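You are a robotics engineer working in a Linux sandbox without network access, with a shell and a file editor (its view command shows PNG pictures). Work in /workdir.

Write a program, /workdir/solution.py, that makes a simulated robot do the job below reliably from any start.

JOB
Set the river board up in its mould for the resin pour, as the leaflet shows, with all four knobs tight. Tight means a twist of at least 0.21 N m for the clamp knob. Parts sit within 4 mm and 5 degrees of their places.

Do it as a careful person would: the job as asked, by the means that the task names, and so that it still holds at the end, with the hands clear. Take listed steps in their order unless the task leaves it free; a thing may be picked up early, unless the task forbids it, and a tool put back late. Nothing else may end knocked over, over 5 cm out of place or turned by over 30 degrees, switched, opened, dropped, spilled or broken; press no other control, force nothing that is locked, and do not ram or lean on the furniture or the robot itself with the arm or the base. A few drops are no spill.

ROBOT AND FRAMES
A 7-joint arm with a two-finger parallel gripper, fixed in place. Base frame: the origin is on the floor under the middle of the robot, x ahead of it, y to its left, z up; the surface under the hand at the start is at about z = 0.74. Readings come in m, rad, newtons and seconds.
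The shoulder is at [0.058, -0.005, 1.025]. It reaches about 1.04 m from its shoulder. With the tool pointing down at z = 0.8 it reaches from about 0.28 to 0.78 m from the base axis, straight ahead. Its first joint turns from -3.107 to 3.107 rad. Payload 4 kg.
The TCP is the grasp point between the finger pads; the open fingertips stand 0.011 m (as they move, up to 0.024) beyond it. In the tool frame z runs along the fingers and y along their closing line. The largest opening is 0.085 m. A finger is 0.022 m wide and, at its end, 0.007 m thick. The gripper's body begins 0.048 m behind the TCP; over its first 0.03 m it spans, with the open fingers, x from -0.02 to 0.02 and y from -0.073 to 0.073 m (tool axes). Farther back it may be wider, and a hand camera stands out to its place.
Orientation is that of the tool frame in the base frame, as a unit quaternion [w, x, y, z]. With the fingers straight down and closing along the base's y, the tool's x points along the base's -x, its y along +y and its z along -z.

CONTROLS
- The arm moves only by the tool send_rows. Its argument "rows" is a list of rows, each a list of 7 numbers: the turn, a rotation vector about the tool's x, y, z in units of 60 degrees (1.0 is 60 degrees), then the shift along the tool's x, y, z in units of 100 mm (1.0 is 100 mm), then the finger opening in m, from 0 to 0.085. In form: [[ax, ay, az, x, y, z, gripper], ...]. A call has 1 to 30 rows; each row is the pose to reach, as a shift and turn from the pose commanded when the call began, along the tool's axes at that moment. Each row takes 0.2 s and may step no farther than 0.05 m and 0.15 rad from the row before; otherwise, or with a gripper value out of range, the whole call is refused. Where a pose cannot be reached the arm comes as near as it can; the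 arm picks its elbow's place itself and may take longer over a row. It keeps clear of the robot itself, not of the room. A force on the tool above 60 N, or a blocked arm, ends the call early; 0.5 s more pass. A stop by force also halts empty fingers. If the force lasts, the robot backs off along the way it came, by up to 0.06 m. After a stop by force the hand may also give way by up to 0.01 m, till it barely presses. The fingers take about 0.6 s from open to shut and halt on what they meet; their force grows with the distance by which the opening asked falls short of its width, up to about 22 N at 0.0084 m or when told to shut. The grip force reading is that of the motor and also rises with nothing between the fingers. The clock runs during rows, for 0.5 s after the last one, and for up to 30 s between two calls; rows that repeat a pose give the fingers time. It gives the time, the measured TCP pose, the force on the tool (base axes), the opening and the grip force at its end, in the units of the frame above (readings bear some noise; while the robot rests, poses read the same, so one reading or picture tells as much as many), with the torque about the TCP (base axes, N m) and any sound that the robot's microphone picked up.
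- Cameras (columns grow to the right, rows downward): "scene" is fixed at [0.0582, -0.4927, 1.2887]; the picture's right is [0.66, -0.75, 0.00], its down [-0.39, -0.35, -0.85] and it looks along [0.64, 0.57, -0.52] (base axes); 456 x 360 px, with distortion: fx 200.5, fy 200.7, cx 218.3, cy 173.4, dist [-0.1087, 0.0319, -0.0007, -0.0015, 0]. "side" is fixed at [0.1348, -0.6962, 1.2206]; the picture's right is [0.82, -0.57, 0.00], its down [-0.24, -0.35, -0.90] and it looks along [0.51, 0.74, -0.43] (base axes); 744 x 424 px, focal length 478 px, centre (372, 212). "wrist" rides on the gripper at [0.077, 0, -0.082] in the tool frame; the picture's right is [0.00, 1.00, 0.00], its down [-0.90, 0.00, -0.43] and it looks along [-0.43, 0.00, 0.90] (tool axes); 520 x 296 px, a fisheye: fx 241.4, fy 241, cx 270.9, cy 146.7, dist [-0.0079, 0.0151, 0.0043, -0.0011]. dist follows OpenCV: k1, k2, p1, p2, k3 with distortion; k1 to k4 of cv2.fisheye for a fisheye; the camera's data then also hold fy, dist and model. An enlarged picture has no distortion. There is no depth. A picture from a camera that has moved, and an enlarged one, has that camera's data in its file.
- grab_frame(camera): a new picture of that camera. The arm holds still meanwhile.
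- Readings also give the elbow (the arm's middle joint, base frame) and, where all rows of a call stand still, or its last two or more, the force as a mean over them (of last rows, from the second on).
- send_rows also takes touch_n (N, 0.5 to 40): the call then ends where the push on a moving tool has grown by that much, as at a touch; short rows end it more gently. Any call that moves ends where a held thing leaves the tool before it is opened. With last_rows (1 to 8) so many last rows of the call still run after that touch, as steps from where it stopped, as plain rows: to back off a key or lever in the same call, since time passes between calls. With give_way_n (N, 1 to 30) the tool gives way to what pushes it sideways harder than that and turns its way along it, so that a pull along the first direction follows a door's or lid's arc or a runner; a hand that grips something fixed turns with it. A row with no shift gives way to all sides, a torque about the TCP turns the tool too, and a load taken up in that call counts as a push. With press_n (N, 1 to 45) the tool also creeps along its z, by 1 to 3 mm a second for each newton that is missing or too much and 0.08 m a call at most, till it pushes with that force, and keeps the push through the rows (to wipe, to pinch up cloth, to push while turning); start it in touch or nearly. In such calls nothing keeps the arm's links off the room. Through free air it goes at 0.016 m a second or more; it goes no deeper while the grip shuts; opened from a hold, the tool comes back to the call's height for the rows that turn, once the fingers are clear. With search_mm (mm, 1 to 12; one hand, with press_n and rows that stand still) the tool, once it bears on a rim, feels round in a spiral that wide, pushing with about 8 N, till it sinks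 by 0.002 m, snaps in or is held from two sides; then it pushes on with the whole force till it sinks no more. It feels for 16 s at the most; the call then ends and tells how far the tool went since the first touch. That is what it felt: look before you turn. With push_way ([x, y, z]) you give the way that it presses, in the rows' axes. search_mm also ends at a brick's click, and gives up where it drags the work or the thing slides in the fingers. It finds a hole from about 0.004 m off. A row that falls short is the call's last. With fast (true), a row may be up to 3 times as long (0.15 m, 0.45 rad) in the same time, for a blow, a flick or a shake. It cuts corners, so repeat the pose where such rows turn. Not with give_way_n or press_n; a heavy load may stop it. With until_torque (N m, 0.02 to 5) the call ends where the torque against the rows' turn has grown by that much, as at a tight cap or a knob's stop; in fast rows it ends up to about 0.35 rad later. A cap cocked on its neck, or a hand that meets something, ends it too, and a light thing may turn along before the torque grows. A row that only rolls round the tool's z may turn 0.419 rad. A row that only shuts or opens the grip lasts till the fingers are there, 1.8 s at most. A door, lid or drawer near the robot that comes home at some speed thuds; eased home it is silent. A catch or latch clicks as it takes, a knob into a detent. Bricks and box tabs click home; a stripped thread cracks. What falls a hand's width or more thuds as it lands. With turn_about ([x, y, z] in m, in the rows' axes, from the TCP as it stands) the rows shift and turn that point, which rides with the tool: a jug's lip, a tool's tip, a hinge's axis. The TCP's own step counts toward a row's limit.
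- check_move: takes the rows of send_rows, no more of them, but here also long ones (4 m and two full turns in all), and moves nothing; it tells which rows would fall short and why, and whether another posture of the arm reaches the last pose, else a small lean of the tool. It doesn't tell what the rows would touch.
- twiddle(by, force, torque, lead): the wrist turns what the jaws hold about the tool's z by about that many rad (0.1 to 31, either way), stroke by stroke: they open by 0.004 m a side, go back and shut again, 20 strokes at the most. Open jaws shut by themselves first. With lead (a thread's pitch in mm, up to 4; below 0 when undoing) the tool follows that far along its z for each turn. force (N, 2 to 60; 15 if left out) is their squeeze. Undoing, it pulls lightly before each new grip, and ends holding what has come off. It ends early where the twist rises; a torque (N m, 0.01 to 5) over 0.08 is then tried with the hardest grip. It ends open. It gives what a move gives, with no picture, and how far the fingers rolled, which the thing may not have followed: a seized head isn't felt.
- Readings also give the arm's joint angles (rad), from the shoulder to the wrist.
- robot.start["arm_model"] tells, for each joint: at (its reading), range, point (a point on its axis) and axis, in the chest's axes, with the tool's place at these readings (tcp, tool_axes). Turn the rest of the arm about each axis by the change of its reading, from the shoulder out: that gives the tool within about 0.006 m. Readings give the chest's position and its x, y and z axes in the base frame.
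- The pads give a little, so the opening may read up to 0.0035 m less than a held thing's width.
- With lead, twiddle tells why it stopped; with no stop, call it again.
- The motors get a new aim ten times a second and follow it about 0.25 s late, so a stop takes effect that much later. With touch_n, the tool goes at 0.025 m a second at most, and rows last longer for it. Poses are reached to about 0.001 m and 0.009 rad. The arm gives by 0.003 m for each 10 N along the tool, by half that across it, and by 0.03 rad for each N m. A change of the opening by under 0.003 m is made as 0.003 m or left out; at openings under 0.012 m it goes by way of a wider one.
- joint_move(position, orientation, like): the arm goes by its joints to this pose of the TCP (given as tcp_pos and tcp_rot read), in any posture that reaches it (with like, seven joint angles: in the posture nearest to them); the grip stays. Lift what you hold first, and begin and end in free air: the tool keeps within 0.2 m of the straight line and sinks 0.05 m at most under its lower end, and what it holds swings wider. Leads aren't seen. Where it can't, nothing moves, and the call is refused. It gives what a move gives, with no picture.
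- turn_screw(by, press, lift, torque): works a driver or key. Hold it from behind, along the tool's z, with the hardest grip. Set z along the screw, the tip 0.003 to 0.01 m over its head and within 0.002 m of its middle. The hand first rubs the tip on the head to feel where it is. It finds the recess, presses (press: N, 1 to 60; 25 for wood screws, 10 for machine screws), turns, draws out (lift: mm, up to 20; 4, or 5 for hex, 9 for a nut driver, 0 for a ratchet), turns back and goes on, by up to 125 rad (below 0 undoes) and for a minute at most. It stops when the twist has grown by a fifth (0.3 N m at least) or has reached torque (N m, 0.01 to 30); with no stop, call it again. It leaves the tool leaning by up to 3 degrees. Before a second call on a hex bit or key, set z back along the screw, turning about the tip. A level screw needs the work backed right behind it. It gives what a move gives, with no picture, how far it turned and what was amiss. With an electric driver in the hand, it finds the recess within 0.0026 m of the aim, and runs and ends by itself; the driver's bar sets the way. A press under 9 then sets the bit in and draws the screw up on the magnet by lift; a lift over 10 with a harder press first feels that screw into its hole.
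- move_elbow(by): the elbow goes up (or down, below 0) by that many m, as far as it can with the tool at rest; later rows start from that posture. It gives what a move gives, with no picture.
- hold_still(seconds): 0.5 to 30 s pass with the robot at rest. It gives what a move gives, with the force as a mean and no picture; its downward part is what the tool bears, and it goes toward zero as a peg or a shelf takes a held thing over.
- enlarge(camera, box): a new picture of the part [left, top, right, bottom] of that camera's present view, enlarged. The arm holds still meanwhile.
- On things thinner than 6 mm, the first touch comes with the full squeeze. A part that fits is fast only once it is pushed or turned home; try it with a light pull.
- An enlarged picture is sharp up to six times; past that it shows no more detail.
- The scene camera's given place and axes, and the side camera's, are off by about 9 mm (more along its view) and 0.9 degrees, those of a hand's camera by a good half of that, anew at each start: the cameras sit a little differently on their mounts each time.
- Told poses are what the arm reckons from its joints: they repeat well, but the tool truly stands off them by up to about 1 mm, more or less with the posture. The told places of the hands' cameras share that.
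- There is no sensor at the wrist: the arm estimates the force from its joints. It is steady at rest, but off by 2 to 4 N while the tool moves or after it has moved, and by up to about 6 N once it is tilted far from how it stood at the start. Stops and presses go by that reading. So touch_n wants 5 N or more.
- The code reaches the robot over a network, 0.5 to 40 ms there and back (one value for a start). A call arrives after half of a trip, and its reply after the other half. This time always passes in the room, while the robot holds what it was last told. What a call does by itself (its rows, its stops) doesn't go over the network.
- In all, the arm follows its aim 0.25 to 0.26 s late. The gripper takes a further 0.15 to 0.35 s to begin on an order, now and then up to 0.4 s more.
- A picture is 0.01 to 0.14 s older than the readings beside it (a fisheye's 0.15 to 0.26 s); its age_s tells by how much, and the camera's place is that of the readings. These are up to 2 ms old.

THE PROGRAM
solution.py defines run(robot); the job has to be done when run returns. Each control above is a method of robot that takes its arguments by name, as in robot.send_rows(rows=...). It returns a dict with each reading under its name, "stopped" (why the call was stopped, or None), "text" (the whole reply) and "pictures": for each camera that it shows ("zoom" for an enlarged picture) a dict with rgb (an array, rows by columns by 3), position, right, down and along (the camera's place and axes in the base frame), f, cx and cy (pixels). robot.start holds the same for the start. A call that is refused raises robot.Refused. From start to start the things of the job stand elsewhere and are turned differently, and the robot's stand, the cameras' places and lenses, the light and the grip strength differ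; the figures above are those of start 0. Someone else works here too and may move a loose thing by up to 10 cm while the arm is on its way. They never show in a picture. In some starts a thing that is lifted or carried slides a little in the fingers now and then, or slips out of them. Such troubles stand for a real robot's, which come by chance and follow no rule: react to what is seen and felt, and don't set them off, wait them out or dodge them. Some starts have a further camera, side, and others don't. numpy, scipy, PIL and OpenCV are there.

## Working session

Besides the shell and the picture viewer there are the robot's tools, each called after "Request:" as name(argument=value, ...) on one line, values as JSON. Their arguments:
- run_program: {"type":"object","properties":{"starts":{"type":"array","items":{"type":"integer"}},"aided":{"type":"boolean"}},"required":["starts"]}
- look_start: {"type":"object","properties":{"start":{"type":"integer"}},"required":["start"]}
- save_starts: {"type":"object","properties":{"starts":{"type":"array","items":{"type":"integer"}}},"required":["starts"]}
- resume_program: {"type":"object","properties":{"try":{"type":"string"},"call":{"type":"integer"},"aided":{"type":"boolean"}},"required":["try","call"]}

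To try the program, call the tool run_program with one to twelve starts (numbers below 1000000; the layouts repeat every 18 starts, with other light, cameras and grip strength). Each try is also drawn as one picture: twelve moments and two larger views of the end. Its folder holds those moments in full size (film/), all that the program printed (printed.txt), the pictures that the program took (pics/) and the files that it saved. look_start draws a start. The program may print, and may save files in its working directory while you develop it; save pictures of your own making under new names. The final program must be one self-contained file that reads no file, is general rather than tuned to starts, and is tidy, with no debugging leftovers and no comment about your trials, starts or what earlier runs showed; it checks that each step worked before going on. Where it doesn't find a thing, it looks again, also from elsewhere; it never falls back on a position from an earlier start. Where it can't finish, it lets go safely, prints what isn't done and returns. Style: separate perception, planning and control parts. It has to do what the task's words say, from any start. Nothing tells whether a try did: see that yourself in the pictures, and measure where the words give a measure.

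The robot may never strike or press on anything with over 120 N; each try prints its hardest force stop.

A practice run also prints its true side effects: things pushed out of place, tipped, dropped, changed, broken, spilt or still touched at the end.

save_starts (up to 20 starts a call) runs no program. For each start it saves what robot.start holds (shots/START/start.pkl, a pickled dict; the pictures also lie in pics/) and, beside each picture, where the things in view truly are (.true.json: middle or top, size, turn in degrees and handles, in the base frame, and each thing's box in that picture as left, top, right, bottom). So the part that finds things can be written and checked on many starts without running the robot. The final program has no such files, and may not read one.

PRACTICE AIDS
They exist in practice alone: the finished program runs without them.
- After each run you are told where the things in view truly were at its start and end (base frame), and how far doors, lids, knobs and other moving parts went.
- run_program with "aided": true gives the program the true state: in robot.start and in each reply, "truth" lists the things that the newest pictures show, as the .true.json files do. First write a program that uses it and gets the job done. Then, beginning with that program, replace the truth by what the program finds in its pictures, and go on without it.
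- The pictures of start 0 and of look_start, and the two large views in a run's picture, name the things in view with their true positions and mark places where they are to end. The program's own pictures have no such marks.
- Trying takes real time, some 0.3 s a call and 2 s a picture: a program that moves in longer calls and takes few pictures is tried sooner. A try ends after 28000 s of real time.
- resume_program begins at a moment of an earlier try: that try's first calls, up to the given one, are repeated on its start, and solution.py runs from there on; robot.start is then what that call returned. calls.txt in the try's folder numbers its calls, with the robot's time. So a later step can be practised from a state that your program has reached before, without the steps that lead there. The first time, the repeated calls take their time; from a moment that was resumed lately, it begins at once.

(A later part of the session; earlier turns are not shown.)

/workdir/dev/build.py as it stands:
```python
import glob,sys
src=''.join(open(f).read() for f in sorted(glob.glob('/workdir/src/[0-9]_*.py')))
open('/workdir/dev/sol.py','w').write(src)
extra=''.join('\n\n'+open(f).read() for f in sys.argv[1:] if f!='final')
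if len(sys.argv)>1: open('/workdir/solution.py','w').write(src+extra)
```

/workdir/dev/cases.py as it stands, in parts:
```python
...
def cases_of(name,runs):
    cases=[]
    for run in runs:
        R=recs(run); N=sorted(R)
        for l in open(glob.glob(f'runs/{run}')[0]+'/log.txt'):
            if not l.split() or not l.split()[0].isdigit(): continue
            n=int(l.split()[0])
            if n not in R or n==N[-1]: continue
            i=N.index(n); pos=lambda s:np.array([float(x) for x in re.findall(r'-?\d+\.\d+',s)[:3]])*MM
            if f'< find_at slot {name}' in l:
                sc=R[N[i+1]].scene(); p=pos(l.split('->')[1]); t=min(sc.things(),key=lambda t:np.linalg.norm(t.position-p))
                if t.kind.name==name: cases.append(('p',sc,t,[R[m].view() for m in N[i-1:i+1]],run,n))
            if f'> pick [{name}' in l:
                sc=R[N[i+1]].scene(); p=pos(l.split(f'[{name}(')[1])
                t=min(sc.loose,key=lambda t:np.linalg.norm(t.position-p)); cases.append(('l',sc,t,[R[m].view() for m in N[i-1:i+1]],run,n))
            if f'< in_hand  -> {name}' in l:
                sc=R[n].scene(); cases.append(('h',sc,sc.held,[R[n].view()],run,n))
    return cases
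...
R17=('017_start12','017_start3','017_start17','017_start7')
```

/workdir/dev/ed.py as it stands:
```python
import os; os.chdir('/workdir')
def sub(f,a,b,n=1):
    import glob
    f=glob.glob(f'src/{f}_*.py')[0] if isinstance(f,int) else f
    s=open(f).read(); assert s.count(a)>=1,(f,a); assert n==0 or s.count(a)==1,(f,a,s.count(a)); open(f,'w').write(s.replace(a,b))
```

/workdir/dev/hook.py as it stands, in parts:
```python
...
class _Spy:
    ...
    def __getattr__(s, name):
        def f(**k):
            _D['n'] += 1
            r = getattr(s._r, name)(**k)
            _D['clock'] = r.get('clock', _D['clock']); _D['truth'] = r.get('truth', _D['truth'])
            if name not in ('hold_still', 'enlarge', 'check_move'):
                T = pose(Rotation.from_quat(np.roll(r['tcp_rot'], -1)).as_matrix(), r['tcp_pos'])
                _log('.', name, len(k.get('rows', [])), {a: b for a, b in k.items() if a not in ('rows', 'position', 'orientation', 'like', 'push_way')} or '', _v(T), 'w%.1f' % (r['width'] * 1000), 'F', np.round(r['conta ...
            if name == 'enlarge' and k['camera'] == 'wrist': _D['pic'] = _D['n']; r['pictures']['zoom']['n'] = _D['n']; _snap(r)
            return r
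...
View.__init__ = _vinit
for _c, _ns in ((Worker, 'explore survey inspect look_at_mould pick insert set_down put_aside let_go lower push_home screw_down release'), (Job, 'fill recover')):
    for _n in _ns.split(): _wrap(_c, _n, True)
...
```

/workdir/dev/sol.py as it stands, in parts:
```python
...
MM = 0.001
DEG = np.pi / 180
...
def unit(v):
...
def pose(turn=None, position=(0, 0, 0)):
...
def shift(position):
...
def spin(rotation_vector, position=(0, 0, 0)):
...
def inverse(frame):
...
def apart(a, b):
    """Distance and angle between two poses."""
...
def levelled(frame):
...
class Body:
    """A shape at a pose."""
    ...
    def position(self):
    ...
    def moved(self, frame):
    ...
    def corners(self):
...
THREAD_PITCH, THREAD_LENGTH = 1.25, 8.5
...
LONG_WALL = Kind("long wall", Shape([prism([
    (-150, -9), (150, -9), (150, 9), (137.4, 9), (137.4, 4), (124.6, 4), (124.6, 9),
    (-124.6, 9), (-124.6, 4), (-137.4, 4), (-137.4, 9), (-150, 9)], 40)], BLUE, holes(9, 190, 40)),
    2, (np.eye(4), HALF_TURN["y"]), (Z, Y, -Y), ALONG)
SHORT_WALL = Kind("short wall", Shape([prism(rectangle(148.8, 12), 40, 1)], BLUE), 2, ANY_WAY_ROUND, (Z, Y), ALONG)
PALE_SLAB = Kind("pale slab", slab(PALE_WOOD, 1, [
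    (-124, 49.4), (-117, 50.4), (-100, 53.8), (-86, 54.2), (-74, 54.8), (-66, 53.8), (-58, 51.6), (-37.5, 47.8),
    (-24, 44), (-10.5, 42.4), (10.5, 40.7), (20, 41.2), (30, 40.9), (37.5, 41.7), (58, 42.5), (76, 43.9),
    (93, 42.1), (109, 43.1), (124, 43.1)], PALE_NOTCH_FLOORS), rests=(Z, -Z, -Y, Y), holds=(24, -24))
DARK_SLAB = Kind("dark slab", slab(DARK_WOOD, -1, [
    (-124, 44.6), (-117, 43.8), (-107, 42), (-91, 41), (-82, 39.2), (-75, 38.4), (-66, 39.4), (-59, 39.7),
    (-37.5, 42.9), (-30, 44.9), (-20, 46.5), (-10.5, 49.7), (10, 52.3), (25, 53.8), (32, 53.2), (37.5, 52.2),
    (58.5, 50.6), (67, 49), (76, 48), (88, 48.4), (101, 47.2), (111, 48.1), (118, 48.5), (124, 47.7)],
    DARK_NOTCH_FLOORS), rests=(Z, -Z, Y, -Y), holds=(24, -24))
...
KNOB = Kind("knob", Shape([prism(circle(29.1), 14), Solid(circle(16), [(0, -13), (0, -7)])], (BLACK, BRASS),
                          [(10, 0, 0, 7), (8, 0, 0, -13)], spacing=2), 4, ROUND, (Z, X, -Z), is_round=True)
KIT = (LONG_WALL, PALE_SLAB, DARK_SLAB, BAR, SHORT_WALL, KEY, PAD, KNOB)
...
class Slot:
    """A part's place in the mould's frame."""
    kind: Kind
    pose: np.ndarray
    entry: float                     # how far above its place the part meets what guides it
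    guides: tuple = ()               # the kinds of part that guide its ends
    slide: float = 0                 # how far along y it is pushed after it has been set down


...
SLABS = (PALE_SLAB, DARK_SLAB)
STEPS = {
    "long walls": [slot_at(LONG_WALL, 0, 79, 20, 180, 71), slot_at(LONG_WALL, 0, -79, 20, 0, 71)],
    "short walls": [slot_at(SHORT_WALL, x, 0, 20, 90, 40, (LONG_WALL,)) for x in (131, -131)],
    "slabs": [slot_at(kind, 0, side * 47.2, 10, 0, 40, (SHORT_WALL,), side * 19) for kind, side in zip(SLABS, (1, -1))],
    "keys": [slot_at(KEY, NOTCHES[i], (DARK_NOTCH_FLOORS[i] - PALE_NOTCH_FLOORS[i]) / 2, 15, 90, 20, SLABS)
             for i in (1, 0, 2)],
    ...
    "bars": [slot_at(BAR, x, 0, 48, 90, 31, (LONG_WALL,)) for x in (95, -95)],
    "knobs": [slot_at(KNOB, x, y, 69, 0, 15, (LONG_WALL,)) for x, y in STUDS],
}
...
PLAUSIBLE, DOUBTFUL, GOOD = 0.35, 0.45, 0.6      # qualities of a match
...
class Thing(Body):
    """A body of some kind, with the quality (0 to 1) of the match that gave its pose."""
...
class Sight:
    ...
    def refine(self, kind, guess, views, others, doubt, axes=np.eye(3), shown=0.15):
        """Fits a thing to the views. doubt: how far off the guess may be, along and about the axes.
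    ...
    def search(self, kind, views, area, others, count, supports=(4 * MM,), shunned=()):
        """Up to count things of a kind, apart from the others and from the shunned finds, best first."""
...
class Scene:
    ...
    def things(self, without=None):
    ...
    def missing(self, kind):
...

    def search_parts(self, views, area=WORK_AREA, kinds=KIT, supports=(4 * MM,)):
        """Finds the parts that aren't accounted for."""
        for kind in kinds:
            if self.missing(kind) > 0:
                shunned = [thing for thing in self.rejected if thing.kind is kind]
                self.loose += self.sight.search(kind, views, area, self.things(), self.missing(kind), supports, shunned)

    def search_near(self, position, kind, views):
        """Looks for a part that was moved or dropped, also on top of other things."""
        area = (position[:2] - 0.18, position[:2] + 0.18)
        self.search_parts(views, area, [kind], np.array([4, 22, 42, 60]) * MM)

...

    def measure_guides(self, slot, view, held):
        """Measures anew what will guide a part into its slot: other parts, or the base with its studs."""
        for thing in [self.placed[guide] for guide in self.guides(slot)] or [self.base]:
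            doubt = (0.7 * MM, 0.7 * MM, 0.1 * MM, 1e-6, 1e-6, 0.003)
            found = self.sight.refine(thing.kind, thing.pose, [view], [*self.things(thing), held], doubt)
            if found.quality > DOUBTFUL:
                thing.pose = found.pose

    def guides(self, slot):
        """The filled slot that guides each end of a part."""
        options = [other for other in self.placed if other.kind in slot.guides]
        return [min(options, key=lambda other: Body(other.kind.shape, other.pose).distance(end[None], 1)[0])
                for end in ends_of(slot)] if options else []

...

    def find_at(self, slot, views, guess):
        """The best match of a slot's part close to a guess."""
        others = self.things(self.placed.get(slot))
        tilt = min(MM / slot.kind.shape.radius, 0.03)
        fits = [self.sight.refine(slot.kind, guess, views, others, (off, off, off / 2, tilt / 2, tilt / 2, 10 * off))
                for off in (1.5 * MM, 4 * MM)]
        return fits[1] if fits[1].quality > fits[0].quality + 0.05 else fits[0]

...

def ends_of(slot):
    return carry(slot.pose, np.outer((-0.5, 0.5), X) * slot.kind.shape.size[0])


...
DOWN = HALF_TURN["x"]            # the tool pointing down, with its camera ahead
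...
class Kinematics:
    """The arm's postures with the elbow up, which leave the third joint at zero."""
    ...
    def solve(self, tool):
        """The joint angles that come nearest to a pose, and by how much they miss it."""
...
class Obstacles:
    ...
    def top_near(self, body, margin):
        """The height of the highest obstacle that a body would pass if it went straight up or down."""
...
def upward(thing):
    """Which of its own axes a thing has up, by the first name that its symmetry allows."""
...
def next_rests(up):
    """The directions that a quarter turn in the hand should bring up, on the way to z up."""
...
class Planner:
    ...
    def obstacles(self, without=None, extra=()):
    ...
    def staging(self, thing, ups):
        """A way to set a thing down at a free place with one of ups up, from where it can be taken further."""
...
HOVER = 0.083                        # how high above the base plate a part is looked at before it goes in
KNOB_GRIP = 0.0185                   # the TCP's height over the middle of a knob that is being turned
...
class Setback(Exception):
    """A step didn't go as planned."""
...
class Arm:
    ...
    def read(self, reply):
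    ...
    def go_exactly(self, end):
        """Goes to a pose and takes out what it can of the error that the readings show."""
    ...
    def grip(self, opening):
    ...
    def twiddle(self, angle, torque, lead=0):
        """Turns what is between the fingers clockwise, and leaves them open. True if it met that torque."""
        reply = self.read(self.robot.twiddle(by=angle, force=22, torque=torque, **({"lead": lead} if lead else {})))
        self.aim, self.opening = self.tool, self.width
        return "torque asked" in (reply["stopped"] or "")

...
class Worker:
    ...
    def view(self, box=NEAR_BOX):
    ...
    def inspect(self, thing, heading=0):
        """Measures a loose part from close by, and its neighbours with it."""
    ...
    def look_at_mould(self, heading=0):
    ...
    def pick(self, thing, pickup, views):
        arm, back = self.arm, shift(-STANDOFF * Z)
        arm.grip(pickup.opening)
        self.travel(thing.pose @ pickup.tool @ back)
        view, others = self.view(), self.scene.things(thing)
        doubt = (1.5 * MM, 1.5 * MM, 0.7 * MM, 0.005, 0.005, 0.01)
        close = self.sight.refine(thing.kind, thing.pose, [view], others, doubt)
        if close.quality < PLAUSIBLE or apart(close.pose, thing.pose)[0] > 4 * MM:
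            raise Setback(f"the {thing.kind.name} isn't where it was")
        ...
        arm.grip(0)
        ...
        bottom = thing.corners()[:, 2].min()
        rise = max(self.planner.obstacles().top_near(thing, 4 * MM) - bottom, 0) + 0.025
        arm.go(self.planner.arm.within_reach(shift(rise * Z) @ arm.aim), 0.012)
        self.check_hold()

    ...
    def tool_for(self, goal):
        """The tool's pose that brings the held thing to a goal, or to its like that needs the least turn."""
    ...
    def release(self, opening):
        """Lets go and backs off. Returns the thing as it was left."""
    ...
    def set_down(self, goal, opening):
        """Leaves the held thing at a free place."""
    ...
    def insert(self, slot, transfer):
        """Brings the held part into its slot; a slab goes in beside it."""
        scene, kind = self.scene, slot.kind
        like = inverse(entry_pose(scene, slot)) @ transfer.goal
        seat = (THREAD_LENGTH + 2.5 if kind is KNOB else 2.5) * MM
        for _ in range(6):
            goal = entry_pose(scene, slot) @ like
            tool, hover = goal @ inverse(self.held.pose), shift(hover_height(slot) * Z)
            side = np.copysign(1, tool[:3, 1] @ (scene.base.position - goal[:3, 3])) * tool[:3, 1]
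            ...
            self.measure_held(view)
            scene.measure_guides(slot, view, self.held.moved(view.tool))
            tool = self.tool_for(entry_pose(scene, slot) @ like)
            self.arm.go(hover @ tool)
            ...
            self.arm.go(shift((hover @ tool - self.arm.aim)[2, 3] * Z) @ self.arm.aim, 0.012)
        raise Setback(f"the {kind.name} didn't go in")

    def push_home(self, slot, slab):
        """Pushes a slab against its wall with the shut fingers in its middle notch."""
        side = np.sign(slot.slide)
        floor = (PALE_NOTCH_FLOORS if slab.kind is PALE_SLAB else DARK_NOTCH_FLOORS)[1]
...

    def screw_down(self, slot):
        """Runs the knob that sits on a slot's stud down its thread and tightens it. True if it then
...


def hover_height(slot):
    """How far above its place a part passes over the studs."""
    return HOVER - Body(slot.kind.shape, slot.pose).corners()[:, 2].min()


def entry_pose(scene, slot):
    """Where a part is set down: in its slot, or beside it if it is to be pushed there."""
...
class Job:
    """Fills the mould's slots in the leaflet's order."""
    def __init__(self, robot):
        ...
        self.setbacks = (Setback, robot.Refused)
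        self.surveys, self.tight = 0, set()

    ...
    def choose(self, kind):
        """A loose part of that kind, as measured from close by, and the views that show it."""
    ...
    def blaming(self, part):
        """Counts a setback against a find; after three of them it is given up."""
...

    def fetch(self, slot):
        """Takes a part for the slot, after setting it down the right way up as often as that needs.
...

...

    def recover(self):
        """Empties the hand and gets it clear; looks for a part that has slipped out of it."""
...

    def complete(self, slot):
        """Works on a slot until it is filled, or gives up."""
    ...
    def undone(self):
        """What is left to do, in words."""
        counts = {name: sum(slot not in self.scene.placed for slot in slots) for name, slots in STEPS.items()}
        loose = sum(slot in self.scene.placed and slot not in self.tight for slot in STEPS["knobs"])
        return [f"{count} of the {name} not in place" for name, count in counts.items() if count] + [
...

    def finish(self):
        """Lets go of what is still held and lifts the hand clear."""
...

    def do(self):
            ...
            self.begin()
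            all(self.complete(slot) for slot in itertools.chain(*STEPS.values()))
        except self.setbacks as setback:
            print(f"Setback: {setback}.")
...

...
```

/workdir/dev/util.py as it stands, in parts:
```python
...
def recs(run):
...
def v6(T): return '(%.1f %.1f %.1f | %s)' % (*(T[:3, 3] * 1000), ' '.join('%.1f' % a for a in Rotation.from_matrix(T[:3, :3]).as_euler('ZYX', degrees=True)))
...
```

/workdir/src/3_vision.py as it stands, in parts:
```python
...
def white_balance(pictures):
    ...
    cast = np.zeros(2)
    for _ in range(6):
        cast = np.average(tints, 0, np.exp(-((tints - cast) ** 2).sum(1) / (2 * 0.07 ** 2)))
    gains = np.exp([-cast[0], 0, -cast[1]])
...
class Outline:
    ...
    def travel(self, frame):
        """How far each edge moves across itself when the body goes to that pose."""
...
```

```bash
cd /workdir && cat > /tmp/e7.py <<'EOF'
import sys,re; sys.path.insert(0,'dev')
from ed import *
def cut(n,a,b,new):
    f=glob.glob(f'src/{n}_*.py')[0]; s=open(f).read(); i=s.index(a); j=s.index(b,i) if b else len(s); open(f,'w').write(s[:i]+new+s[j:])
import glob
cut(2,'    entry: float  ','STEPS = {','''    entry: float                     # how far above where it is set down the part meets what guides it
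    guides: tuple                    # the kinds of part that guide its ends
    stroke: np.ndarray               # how far it is pushed or screwed after it has been set down


def slot_at(kind, x, y, z, yaw, entry, guides=(), stroke=0 * Z):
    return Slot(kind, spin(yaw * DEG * Z, np.array([x, y, z]) * MM), entry * MM, guides, stroke * MM)


SLABS = (PALE_SLAB, DARK_SLAB)
''')
sub(2,'''    "slabs": [slot_at(kind, 0, side * 47.2, 10, 0, 40, (SHORT_WALL,), side * 19) for kind, side in zip(SLABS, (1, -1))],''',
'''    "slabs": [slot_at(kind, 0, side * 47.2, 10, 0, 40, (SHORT_WALL,), side * 19 * Y)
              for kind, side in zip(SLABS, (1, -1))],''')
sub(2,"slot_at(KNOB, x, y, 69, 0, 15, (LONG_WALL,))","slot_at(KNOB, x, y, 69, 0, 6.5, (LONG_WALL,), -THREAD_LENGTH * Z)")
cut(4,'    def find_at(self','def ends_of','''    def entry(self, slot, share=1):
        """Where a part is set down: short of its place by the stroke that follows, or by a share of it."""
        return shift(-share * self.base.pose[:3, :3] @ slot.stroke) @ self.goal(slot)

    def find_at(self, slot, views):
        """The best match of a slot's part at its place, or else somewhere along its stroke."""
        others = self.things(self.placed.get(slot))
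        tilt = min(0.5 * MM / slot.kind.shape.radius, 0.015)
        best = None
        for share, off in itertools.product((0, 0.35, 0.7, 1) if slot.stroke.any() else (0,), (1.5 * MM, 4 * MM)):
            doubt = (off, off, off / 2, tilt, tilt, 10 * off)
            thing = self.sight.refine(slot.kind, self.entry(slot, share), views, others, doubt)
            if best is None or thing.quality > best.quality + 0.05:
                best = thing
        return best

    def in_slot(self, slot, thing):
        """Of the poses in which a part looks as it does, the one that is turned least from the slot's."""
        place = self.base.pose @ slot.pose
        return min((thing.pose @ turn for turn in slot.kind.same), key=lambda like: apart(like, place)[1])

    def shortfall(self, slot, thing):
        """How much of its stroke a part that lies in a slot still has to go; None if it doesn't lie in it."""
        like = inverse(self.base.pose) @ self.in_slot(slot, thing)
        turned = np.arccos(min(like[2, 2], 1)) if slot.kind.is_round else apart(like, slot.pose)[1]
        miss, way = (slot.pose - like)[:3, 3], unit(slot.stroke)
        ahead = np.clip(miss @ way, 0, slot.stroke @ way + 3 * MM)
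        if thing.quality > PLAUSIBLE and np.linalg.norm(miss - ahead * way) < 3 * MM and turned < 4 * DEG:
            return ahead
        return None

    def claim(self, slot, thing):
        """Records a part as placed."""
        like = self.in_slot(slot, thing)
        like[2, 3] = self.goal(slot)[2, 3]
        self.placed[slot] = replace(thing, pose=levelled(like))


''')
sub(4,'''kinds=KIT, supports=(4 * MM,)):
        """Finds the parts that aren't accounted for."""''','''kinds=KIT, supports=(4 * MM,), least=PLAUSIBLE):
        """Finds the parts that aren't accounted for."""''')
sub(4,'''                self.loose += self.sight.search(kind, views, area, self.things(), self.missing(kind), supports, shunned)
''','''                found = self.sight.search(kind, views, area, self.things(), self.missing(kind), supports, shunned)
                self.loose += [thing for thing in found if thing.quality > least]
''')
sub(4,"np.array([4, 22, 42, 60]) * MM)","np.array([4, 22, 42, 60]) * MM, DOUBTFUL)")
sub(6,"        rise = max(self.planner.obstacles().top_near(thing, 4 * MM) - bottom, 0) + 0.025\n",
"        rise = max(self.planner.obstacles().top_near(thing, 4 * MM), self.sight.table + 0.035, bottom) + 0.025 - bottom\n")
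sub(6,'''        """Brings the held part into its slot; a slab goes in beside it."""
        scene, kind = self.scene, slot.kind
        like = inverse(entry_pose(scene, slot)) @ transfer.goal
        seat = (THREAD_LENGTH + 2.5 if kind is KNOB else 2.5) * MM
        for _ in range(6):
            goal = entry_pose(scene, slot) @ like
''','''        """Brings the held part into its slot, up to where its stroke begins."""
        scene, seat = self.scene, 2.5 * MM
        like = inverse(scene.entry(slot)) @ transfer.goal
        for _ in range(6):
            goal = scene.entry(slot) @ like
''')
sub(6,"self.tool_for(entry_pose(scene, slot) @ like)","self.tool_for(scene.entry(slot) @ like)")
sub(6,'''f"the {kind.name} didn't go in"''','''f"the {slot.kind.name} didn't go in"''')
sub(6,"side = np.sign(slot.slide)","side = np.sign(slot.stroke[1])")
cut(6,'    def screw_down(self','        for _ in range(6):\n            turns','''    def screw_down(self, slot, knob):
        """Runs a knob that sits on its stud down the thread and tightens it. True if it then
        holds against the twist that counts as tight."""
        arm, place = self.arm, self.scene.goal(slot)[:3, 3]
        options = [shift(place + KNOB_GRIP * Z) @ spin(yaw * DEG * Z) @ DOWN for yaw in range(0, 360, 30)]
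        seated = min(options, key=lambda tool: abs(self.planner.arm.solve(tool)[0][6]))
        start = shift(np.clip(knob.position[2] - place[2], 0, THREAD_LENGTH * MM) * Z) @ seated
        arm.grip(knob.shape.size[0] + 0.012)
        self.travel(shift(0.03 * Z) @ start)
        arm.go_exactly(start)
''')
cut(6,'def hover_height',None,'''def hover_height(slot):
    """How far above where it is set down a part passes over the studs."""
    return HOVER - Body(slot.kind.shape, slot.pose).corners()[:, 2].min()
''')
cut(7,'    def fetch(self','    def recover','''    def bring(self, slot):
        """Brings a part into the slot, after setting it down the right way up as often as that needs.
        Returns the part as it was left."""
        worker, scene, kind = self.worker, self.scene, slot.kind
        part, views = self.choose(kind)
        for _ in range(6):
            if scene.shortfall(slot, part) is not None:
                scene.loose.remove(part)
                return part
            goals = [scene.entry(slot) @ turn for turn in kind.same]
            with self.blaming(part):
                transfer = upward(part)[2] > 0 and self.planner.transfer(part, goals, 30 * DEG, hover_height(slot))
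                plan = transfer or self.planner.staging(part, next_rests(upward(part)) + (upward(part),))
                if plan is None:
                    raise Setback(f"there is no way to take the {kind.name}")
                worker.pick(part, plan.pickup, views)
            if transfer:
                worker.insert(slot, transfer)
                return worker.release(transfer.opening)
            part = worker.set_down(plan.goal, plan.opening)
            views = worker.inspect(part)
            if part not in scene.loose:
                part, views = self.choose(kind)
        raise Setback(f"the {kind.name} couldn't be turned the right way up")

    def fill(self, slot):
        """Brings a part to its slot, pushes or screws it home if it needs that, and checks it."""
        worker, scene = self.worker, self.scene
        part = self.bring(slot)
        is_there, is_fast = True, slot.kind is not KNOB
        for heading in (0, 60, -60):
            if is_there and slot.kind is KNOB:
                is_fast = worker.screw_down(slot, part)
            elif is_there and slot.kind in SLABS:
                worker.push_home(slot, part)
            views = worker.look_at_mould(heading)
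            part = scene.find_at(slot, views)
            shortfall = scene.shortfall(slot, part)
            is_there = shortfall is not None
            if is_there and is_fast and shortfall < 2.5 * MM:
                return scene.claim(slot, part)
            if not is_there and part.quality > GOOD:
                break
        scene.search_near(part.position, slot.kind, views)
        raise Setback(f"the {slot.kind.name} doesn't sit fast in its place")

    def retighten(self):
        """Goes round the knobs once more, as tightening one may ease another."""
        for slot in STEPS["knobs"]:
            if not any(self.worker.screw_down(slot, self.scene.placed[slot]) for _ in range(3)):
                raise Setback("a knob doesn't stay tight")
        self.is_tight = True

''')
sub(7,"self.surveys, self.tight = 0, set()","self.surveys, self.is_tight = 0, False")
cut(7,'        loose = sum(slot in','    def finish','''        return ([f"placing {count} of the {name}" for name, count in counts.items() if count]
                + ["tightening all four knobs"] * (not self.is_tight))

''')
sub(7,'''            all(self.complete(slot) for slot in itertools.chain(*STEPS.values()))
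''','''            if all(self.complete(slot) for slot in itertools.chain(*STEPS.values())):
                self.retighten()
''')
EOF
python /tmp/e7.py; grep -n "entry_pose\|\.slide" src/*.py dev/hook.py; python - <<'EOF' 2>&1 | grep -v Gimbal
import sys; sys.path.insert(0,'dev')
from cases import *
# find_at / shortfall on logged checks
for run in R17[:2]:
    R=recs(run); N=sorted(R); out=[]
    for l in open(f'runs/{run}/log.txt'):
        if '< find_at' in l:
            n=int(l.split()[0]); i=N.index(n); sc=R[n].scene(); name=l.split('slot ')[1].split('[')[0]; xy=[float(x) for x in re.findall(r'-?\d+\.',l.split('[')[1].split(']')[0])]
            slot=min((s for s in itertools.chain(*STEPS.values()) if s.kind.name==name),key=lambda s:np.linalg.norm(s.pose[:2,3]*1000-xy))
            t=sc.find_at(slot,[R[m].view() for m in N[i-1:i+1]]); sf=sc.shortfall(slot,t); e=(inverse(sc.base.pose)@t.pose-slot.pose)[:3,3]*1000
            out.append('%s%s q%.2f %s'%(name[:5],e.round(1),t.quality,None if sf is None else round(sf*1000,1)))
            if sf is not None: sc.claim(slot,t)
    print(run,'; '.join(out))
EOF
```

```text
017_start12 long [0.3 0.  0.4] q0.71 0.0; long [ 1.1 -0.4  0.4] q0.76 0.0; short[ 2.3  0.6 -0.5] q0.82 0.0; short[1.8 0.2 0.1] q0.80 0.0; pale [ 2.4 -0.1  0.8] q0.80 0.1; dark [ 1.4 -0.9  0.6] q0.80 0.0; key[ 1.9  1.  -1. ] q0.73 0.0; key[ 2.1 -0.9 -0.1] q0.72 0.0; key[ 2.5 -0.8  1. ] q0.73 0.0; pad[ 3.8 -0.1 -0.7] q0.85 None; pad[ 2.8 -0.4  0.8] q0.74 0.0; pad[ 4.  -0.3 -0.3] q0.65 None; pad[ 2.5 -1.1 -0. ] q0.81 0.0; pad[ 2.4 -0.7  0.4] q0.83 0.0; bar[ 1.7 -1.  -0.3] q0.65 0.0; bar[-0.  -1.6  0.1] q0.69 0.0
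017_start3 long [-0.5 -0.5  1. ] q0.74 0.0; long [ 0.7 -0.2  0.7] q0.77 0.0; short[0.7 0.9 1. ] q0.87 0.0; short[0.8 1.1 0.7] q0.85 0.0; pale [1.  0.4 1.1] q0.87 0.0; dark [ 1.9 -0.6  0.8] q0.81 0.0; key[ 1.6 -0.7  0.1] q0.69 0.0; key[ 0.9 -1.3 -2.7] q0.73 None; key[1.4 0.5 0.5] q0.73 0.0; pad[0.9 1.4 1. ] q0.80 0.0; pad[0.9 0.6 0.3] q0.80 0.0; pad[ 2.  -0.2  0.7] q0.84 0.0; pad[ 2.1 -1.  -0.4] q0.77 0.0; bar[ 0.6 -0.8  0.3] q0.73 0.0; bar[0.7 0.2 0.9] q0.77 0.0
```

```bash
cd /workdir && cat > /tmp/e8.py <<'EOF'
import sys,re,glob; sys.path.insert(0,'dev')
from ed import *
def cut(n,a,b,new):
    f=glob.glob(f'src/{n}_*.py')[0]; s=open(f).read(); i=s.index(a); j=s.index(b,i) if b else len(s); open(f,'w').write(s[:i]+new+s[j:])
cut(4,'    def measure_guides','    def guides','''    def measure_guides(self, slot, views, held=()):
        """Measures anew the base with its studs, and the parts that guide another into its slot."""
        for thing in [self.base, *{self.placed[guide] for guide in self.guides(slot)}]:
            doubt = (0.7 * MM, 0.7 * MM, 0.1 * MM, 1e-6, 1e-6, 0.003)
            found = self.sight.refine(thing.kind, thing.pose, views, [*self.things(thing), *held], doubt)
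            if found.quality > DOUBTFUL:
                thing.pose = found.pose

''')
sub(6,"scene.measure_guides(slot, view, self.held.moved(view.tool))","scene.measure_guides(slot, [view], [self.held.moved(view.tool)])")
sub(4,'''        ahead = np.clip(miss @ way''','''        miss[2] = min(miss[2], 0)                # it can't be lower than its place
        ahead = np.clip(miss @ way''')
sub(7,'''            part = scene.find_at(slot, views)
''','''            scene.measure_guides(slot, views, [part])
            part = scene.find_at(slot, views)
''')
EOF
cat >> dev/ed.py <<'EOF'
import glob as _g
def cut(n,a,b,new):
    f=_g.glob(f'/workdir/src/{n}_*.py')[0]; s=open(f).read(); i=s.index(a); j=s.index(b,i) if b else len(s); open(f,'w').write(s[:i]+new+s[j:])
EOF
python /tmp/e8.py; cat > dev/t16.py <<'EOF'
from cases import *
# find_at / shortfall on logged checks
for run in sys.argv[1:]:
    R=recs(run); N=sorted(R); out=[]; B=None
    for l in open(f'runs/{run}/log.txt'):
        if '< find_at' in l:
            n=int(l.split()[0]); i=N.index(n); sc=R[n].scene(); name=l.split('slot ')[1].split('[')[0]; xy=[float(x) for x in re.findall(r'-?\d+\.',l.split('[')[1].split(']')[0])]
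            slot=min((s for s in itertools.chain(*STEPS.values()) if s.kind.name==name),key=lambda s:np.linalg.norm(s.pose[:2,3]*1000-xy))
            V=[R[m].view() for m in N[i-1:i+1]]; b0=sc.base.pose.copy()
            if B is not None: sc.base.pose=B
            sc.measure_guides(slot,V,[Body(slot.kind.shape,sc.goal(slot))]); B=sc.base.pose
            t=sc.find_at(slot,V); sf=sc.shortfall(slot,t); e=(inverse(sc.base.pose)@t.pose-slot.pose)[:3,3]*1000
            out.append('%s(%.1f %.1f %.1f)b(%.1f %.1f)%s'%(name[:2],*e,*((inverse(b0)@B)[:2,3]*1000),'NO' if sf is None else ''))
    print(run,' '.join(out))
EOF
python dev/t16.py 017_start{12,3,7} 2>&1 | grep -v Gimbal
```

```text
017_start12 lo(0.5 0.7 0.4)b(-0.3 -0.6) lo(0.3 0.4 0.5)b(0.9 -0.8) sh(1.3 1.3 -0.4)b(1.0 -0.8) sh(0.8 1.1 0.2)b(0.9 -0.9) pa(1.4 0.6 0.8)b(1.0 -0.7) da(0.4 -0.0 0.6)b(0.9 -0.9) ke(1.2 1.8 -0.9)b(0.8 -0.8) ke(1.3 -0.1 -0.2)b(0.8 -0.8) ke(1.8 0.0 1.0)b(0.7 -0.8) pa(3.1 0.7 -0.7)b(0.8 -0.8)NO pa(1.8 0.5 0.8)b(1.1 -1.0) pa(2.5 0.7 -0.3)b(0.8 -1.0) pa(1.6 -0.2 -0.0)b(0.8 -1.0) pa(1.5 0.1 0.5)b(0.9 -0.7) ba(0.7 -0.1 -0.2)b(1.0 -0.9) ba(-0.9 -0.7 0.2)b(0.8 -0.9)
017_start3 lo(-0.5 0.2 1.0)b(-0.0 -0.7) lo(0.1 0.0 0.7)b(0.8 -0.2) sh(0.0 1.2 0.9)b(0.7 -0.3) sh(0.0 1.1 0.7)b(0.7 -0.1) pa(0.1 0.6 1.1)b(0.8 -0.2) da(1.1 -0.4 0.8)b(0.8 -0.2) ke(0.8 1.1 -0.6)b(0.7 -0.1) ke(0.1 -1.3 -2.7)b(0.8 -0.0) ke(0.9 0.5 0.5)b(0.5 0.1) pa(0.1 1.6 1.0)b(0.7 -0.1) pa(0.3 0.5 0.4)b(0.6 -0.0) pa(1.3 -0.1 0.7)b(0.7 -0.0) pa(1.4 -1.0 -0.4)b(0.7 -0.1) ba(0.0 -0.8 0.4)b(0.6 0.0) ba(0.0 0.2 0.9)b(0.7 -0.1)
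017_start7 lo(-0.5 0.4 0.4)b(0.2 0.1) lo(-0.3 -0.1 0.6)b(0.2 -0.9) sh(-0.5 0.0 1.0)b(0.3 -1.1) sh(-0.9 1.4 0.9)b(0.4 -0.7) pa(-1.7 0.3 1.0)b(0.2 -0.5) da(-1.1 -0.7 0.9)b(0.1 -0.8) ke(-1.4 -1.2 -0.8)b(0.2 -0.6) ke(-1.8 0.6 -0.7)b(0.2 -0.7) ke(-1.4 0.3 -0.4)b(0.1 -0.6) pa(-2.2 0.5 1.2)b(0.2 -0.6) pa(-2.1 1.1 0.4)b(0.1 -0.7) pa(-1.6 -0.8 0.3)b(0.1 -0.6) pa(-1.5 -0.5 0.5)b(0.1 -0.5) ba(0.4 -0.4 0.4)b(0.1 -0.5) ba(0.1 -0.9 0.7)b(0.1 -0.7)
```

```bash
cd /workdir && sed -i "s/(Job, 'fill recover')/(Job, 'fill recover retighten')/" dev/hook.py && cat > dev/fake.py <<'EOF'
from util import *
class Fake:
    class Refused(Exception): pass
    def __init__(s,R,n):
        s.R=R; s.n=n; d=R[n]; s.T=d.view().tool; s.w=0.05; s.start=dict(R[min(R)].d['start']); s.K=Kinematics(s.start); s.start.update(s.reply())
    def reply(s,stopped=None):
        return dict(tcp_pos=s.T[:3,3],tcp_rot=np.roll(Rotation.from_matrix(s.T[:3,:3]).as_quat(),1),width=s.w,contact_force=[0,0,0],stopped=stopped,**{'joint angles':s.K.solve(s.T)[0]})
    def send_rows(s,rows,**k):
        r=np.array(rows); assert 1<=len(r)<=30 and 0<=r[:,6].min() and r[:,6].max()<=0.085
        d=np.diff(np.vstack([np.zeros(7),r]),axis=0); assert np.linalg.norm(d[:,3:6],axis=1).max()<0.5
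        s.T=s.T@spin(r[-1,:3]*60*DEG,r[-1,3:6]/10); s.w=max(r[-1,6],0.02); print('rows',len(r),k,v6(s.T),s.w); return s.reply()
    def hold_still(s,seconds): return s.reply()
    def twiddle(s,**k): print('twiddle',k); return s.reply('torque asked')
    def enlarge(s,**k):
        p=dict(s.R[s.n].d['pic']); p['rgb']=cv2.imdecode(p['rgb'],1)[...,::-1]; return dict(pictures=dict(zoom=p))
def job_at(run,n):
    R=recs(run); n=min(R,key=lambda x:abs(x-n)); F=Fake(R,n); J=Job(F); sc=R[n].scene(); J.scene.__dict__.update(sc.__dict__); J.worker.sight=sc.sight; J.worker.gains=R[n].d['gains']; return J,F
EOF
python - <<'EOF' 2>&1 | grep -v Gimbal | cut -c1-150 | tail -32
import sys; sys.path.insert(0,'dev')
from fake import *
J,F=job_at('017_start7',469); slot=STEPS['knobs'][0]
J.bring=lambda s: Thing(KNOB.shape,J.scene.entry(s),KNOB,0.7)
try: J.fill(slot)
except Setback as e: print(e)
print(J.undone())
for s in STEPS['knobs']: J.scene.claim(s,Thing(KNOB.shape,J.scene.goal(s),KNOB,0.7))
import io,contextlib
with contextlib.redirect_stdout(io.StringIO()): J.retighten(); J.finish()
print(J.undone())
EOF
```

```text
rows 1 {} (442.8 34.1 984.9 | 11.6 -12.1 179.7) 0.0411
rows 4 {} (570.0 -10.8 885.7 | 0.0 0.0 180.0) 0.0411
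rows 3 {} (570.0 -10.8 855.7 | 0.0 0.0 180.0) 0.0411
twiddle {'by': 31, 'force': 22, 'torque': 0.3, 'lead': 1.25}
twiddle {'by': 1.2, 'force': 22, 'torque': 0.39}
twiddle {'by': 1, 'force': 22, 'torque': 0.231}
rows 4 {} (570.0 -10.8 905.7 | 0.0 0.0 180.0) 0.0411
rows 5 {} (427.3 112.1 984.3 | 11.6 -12.0 180.0) 0.0411
rows 2 {} (443.4 33.8 984.3 | 11.6 -12.0 180.0) 0.0411
rows 13 {} (408.9 84.4 979.5 | 57.3 -8.5 171.5) 0.0411
rows 2 {} (474.5 40.2 991.2 | 57.3 -8.5 171.5) 0.0411
rows 17 {} (458.4 118.6 991.3 | -34.0 -8.5 -171.5) 0.0411
rows 2 {} (415.6 52.0 979.5 | -34.0 -8.5 -171.5) 0.0411
the knob doesn't sit fast in its place
['placing 1 of the bars', 'placing 4 of the knobs', 'tightening all four knobs']
['placing 1 of the bars']
```

```bash
cd /workdir && python dev/build.py dev/hook.py && python -c "import solution"
```

```text
(no output)
```

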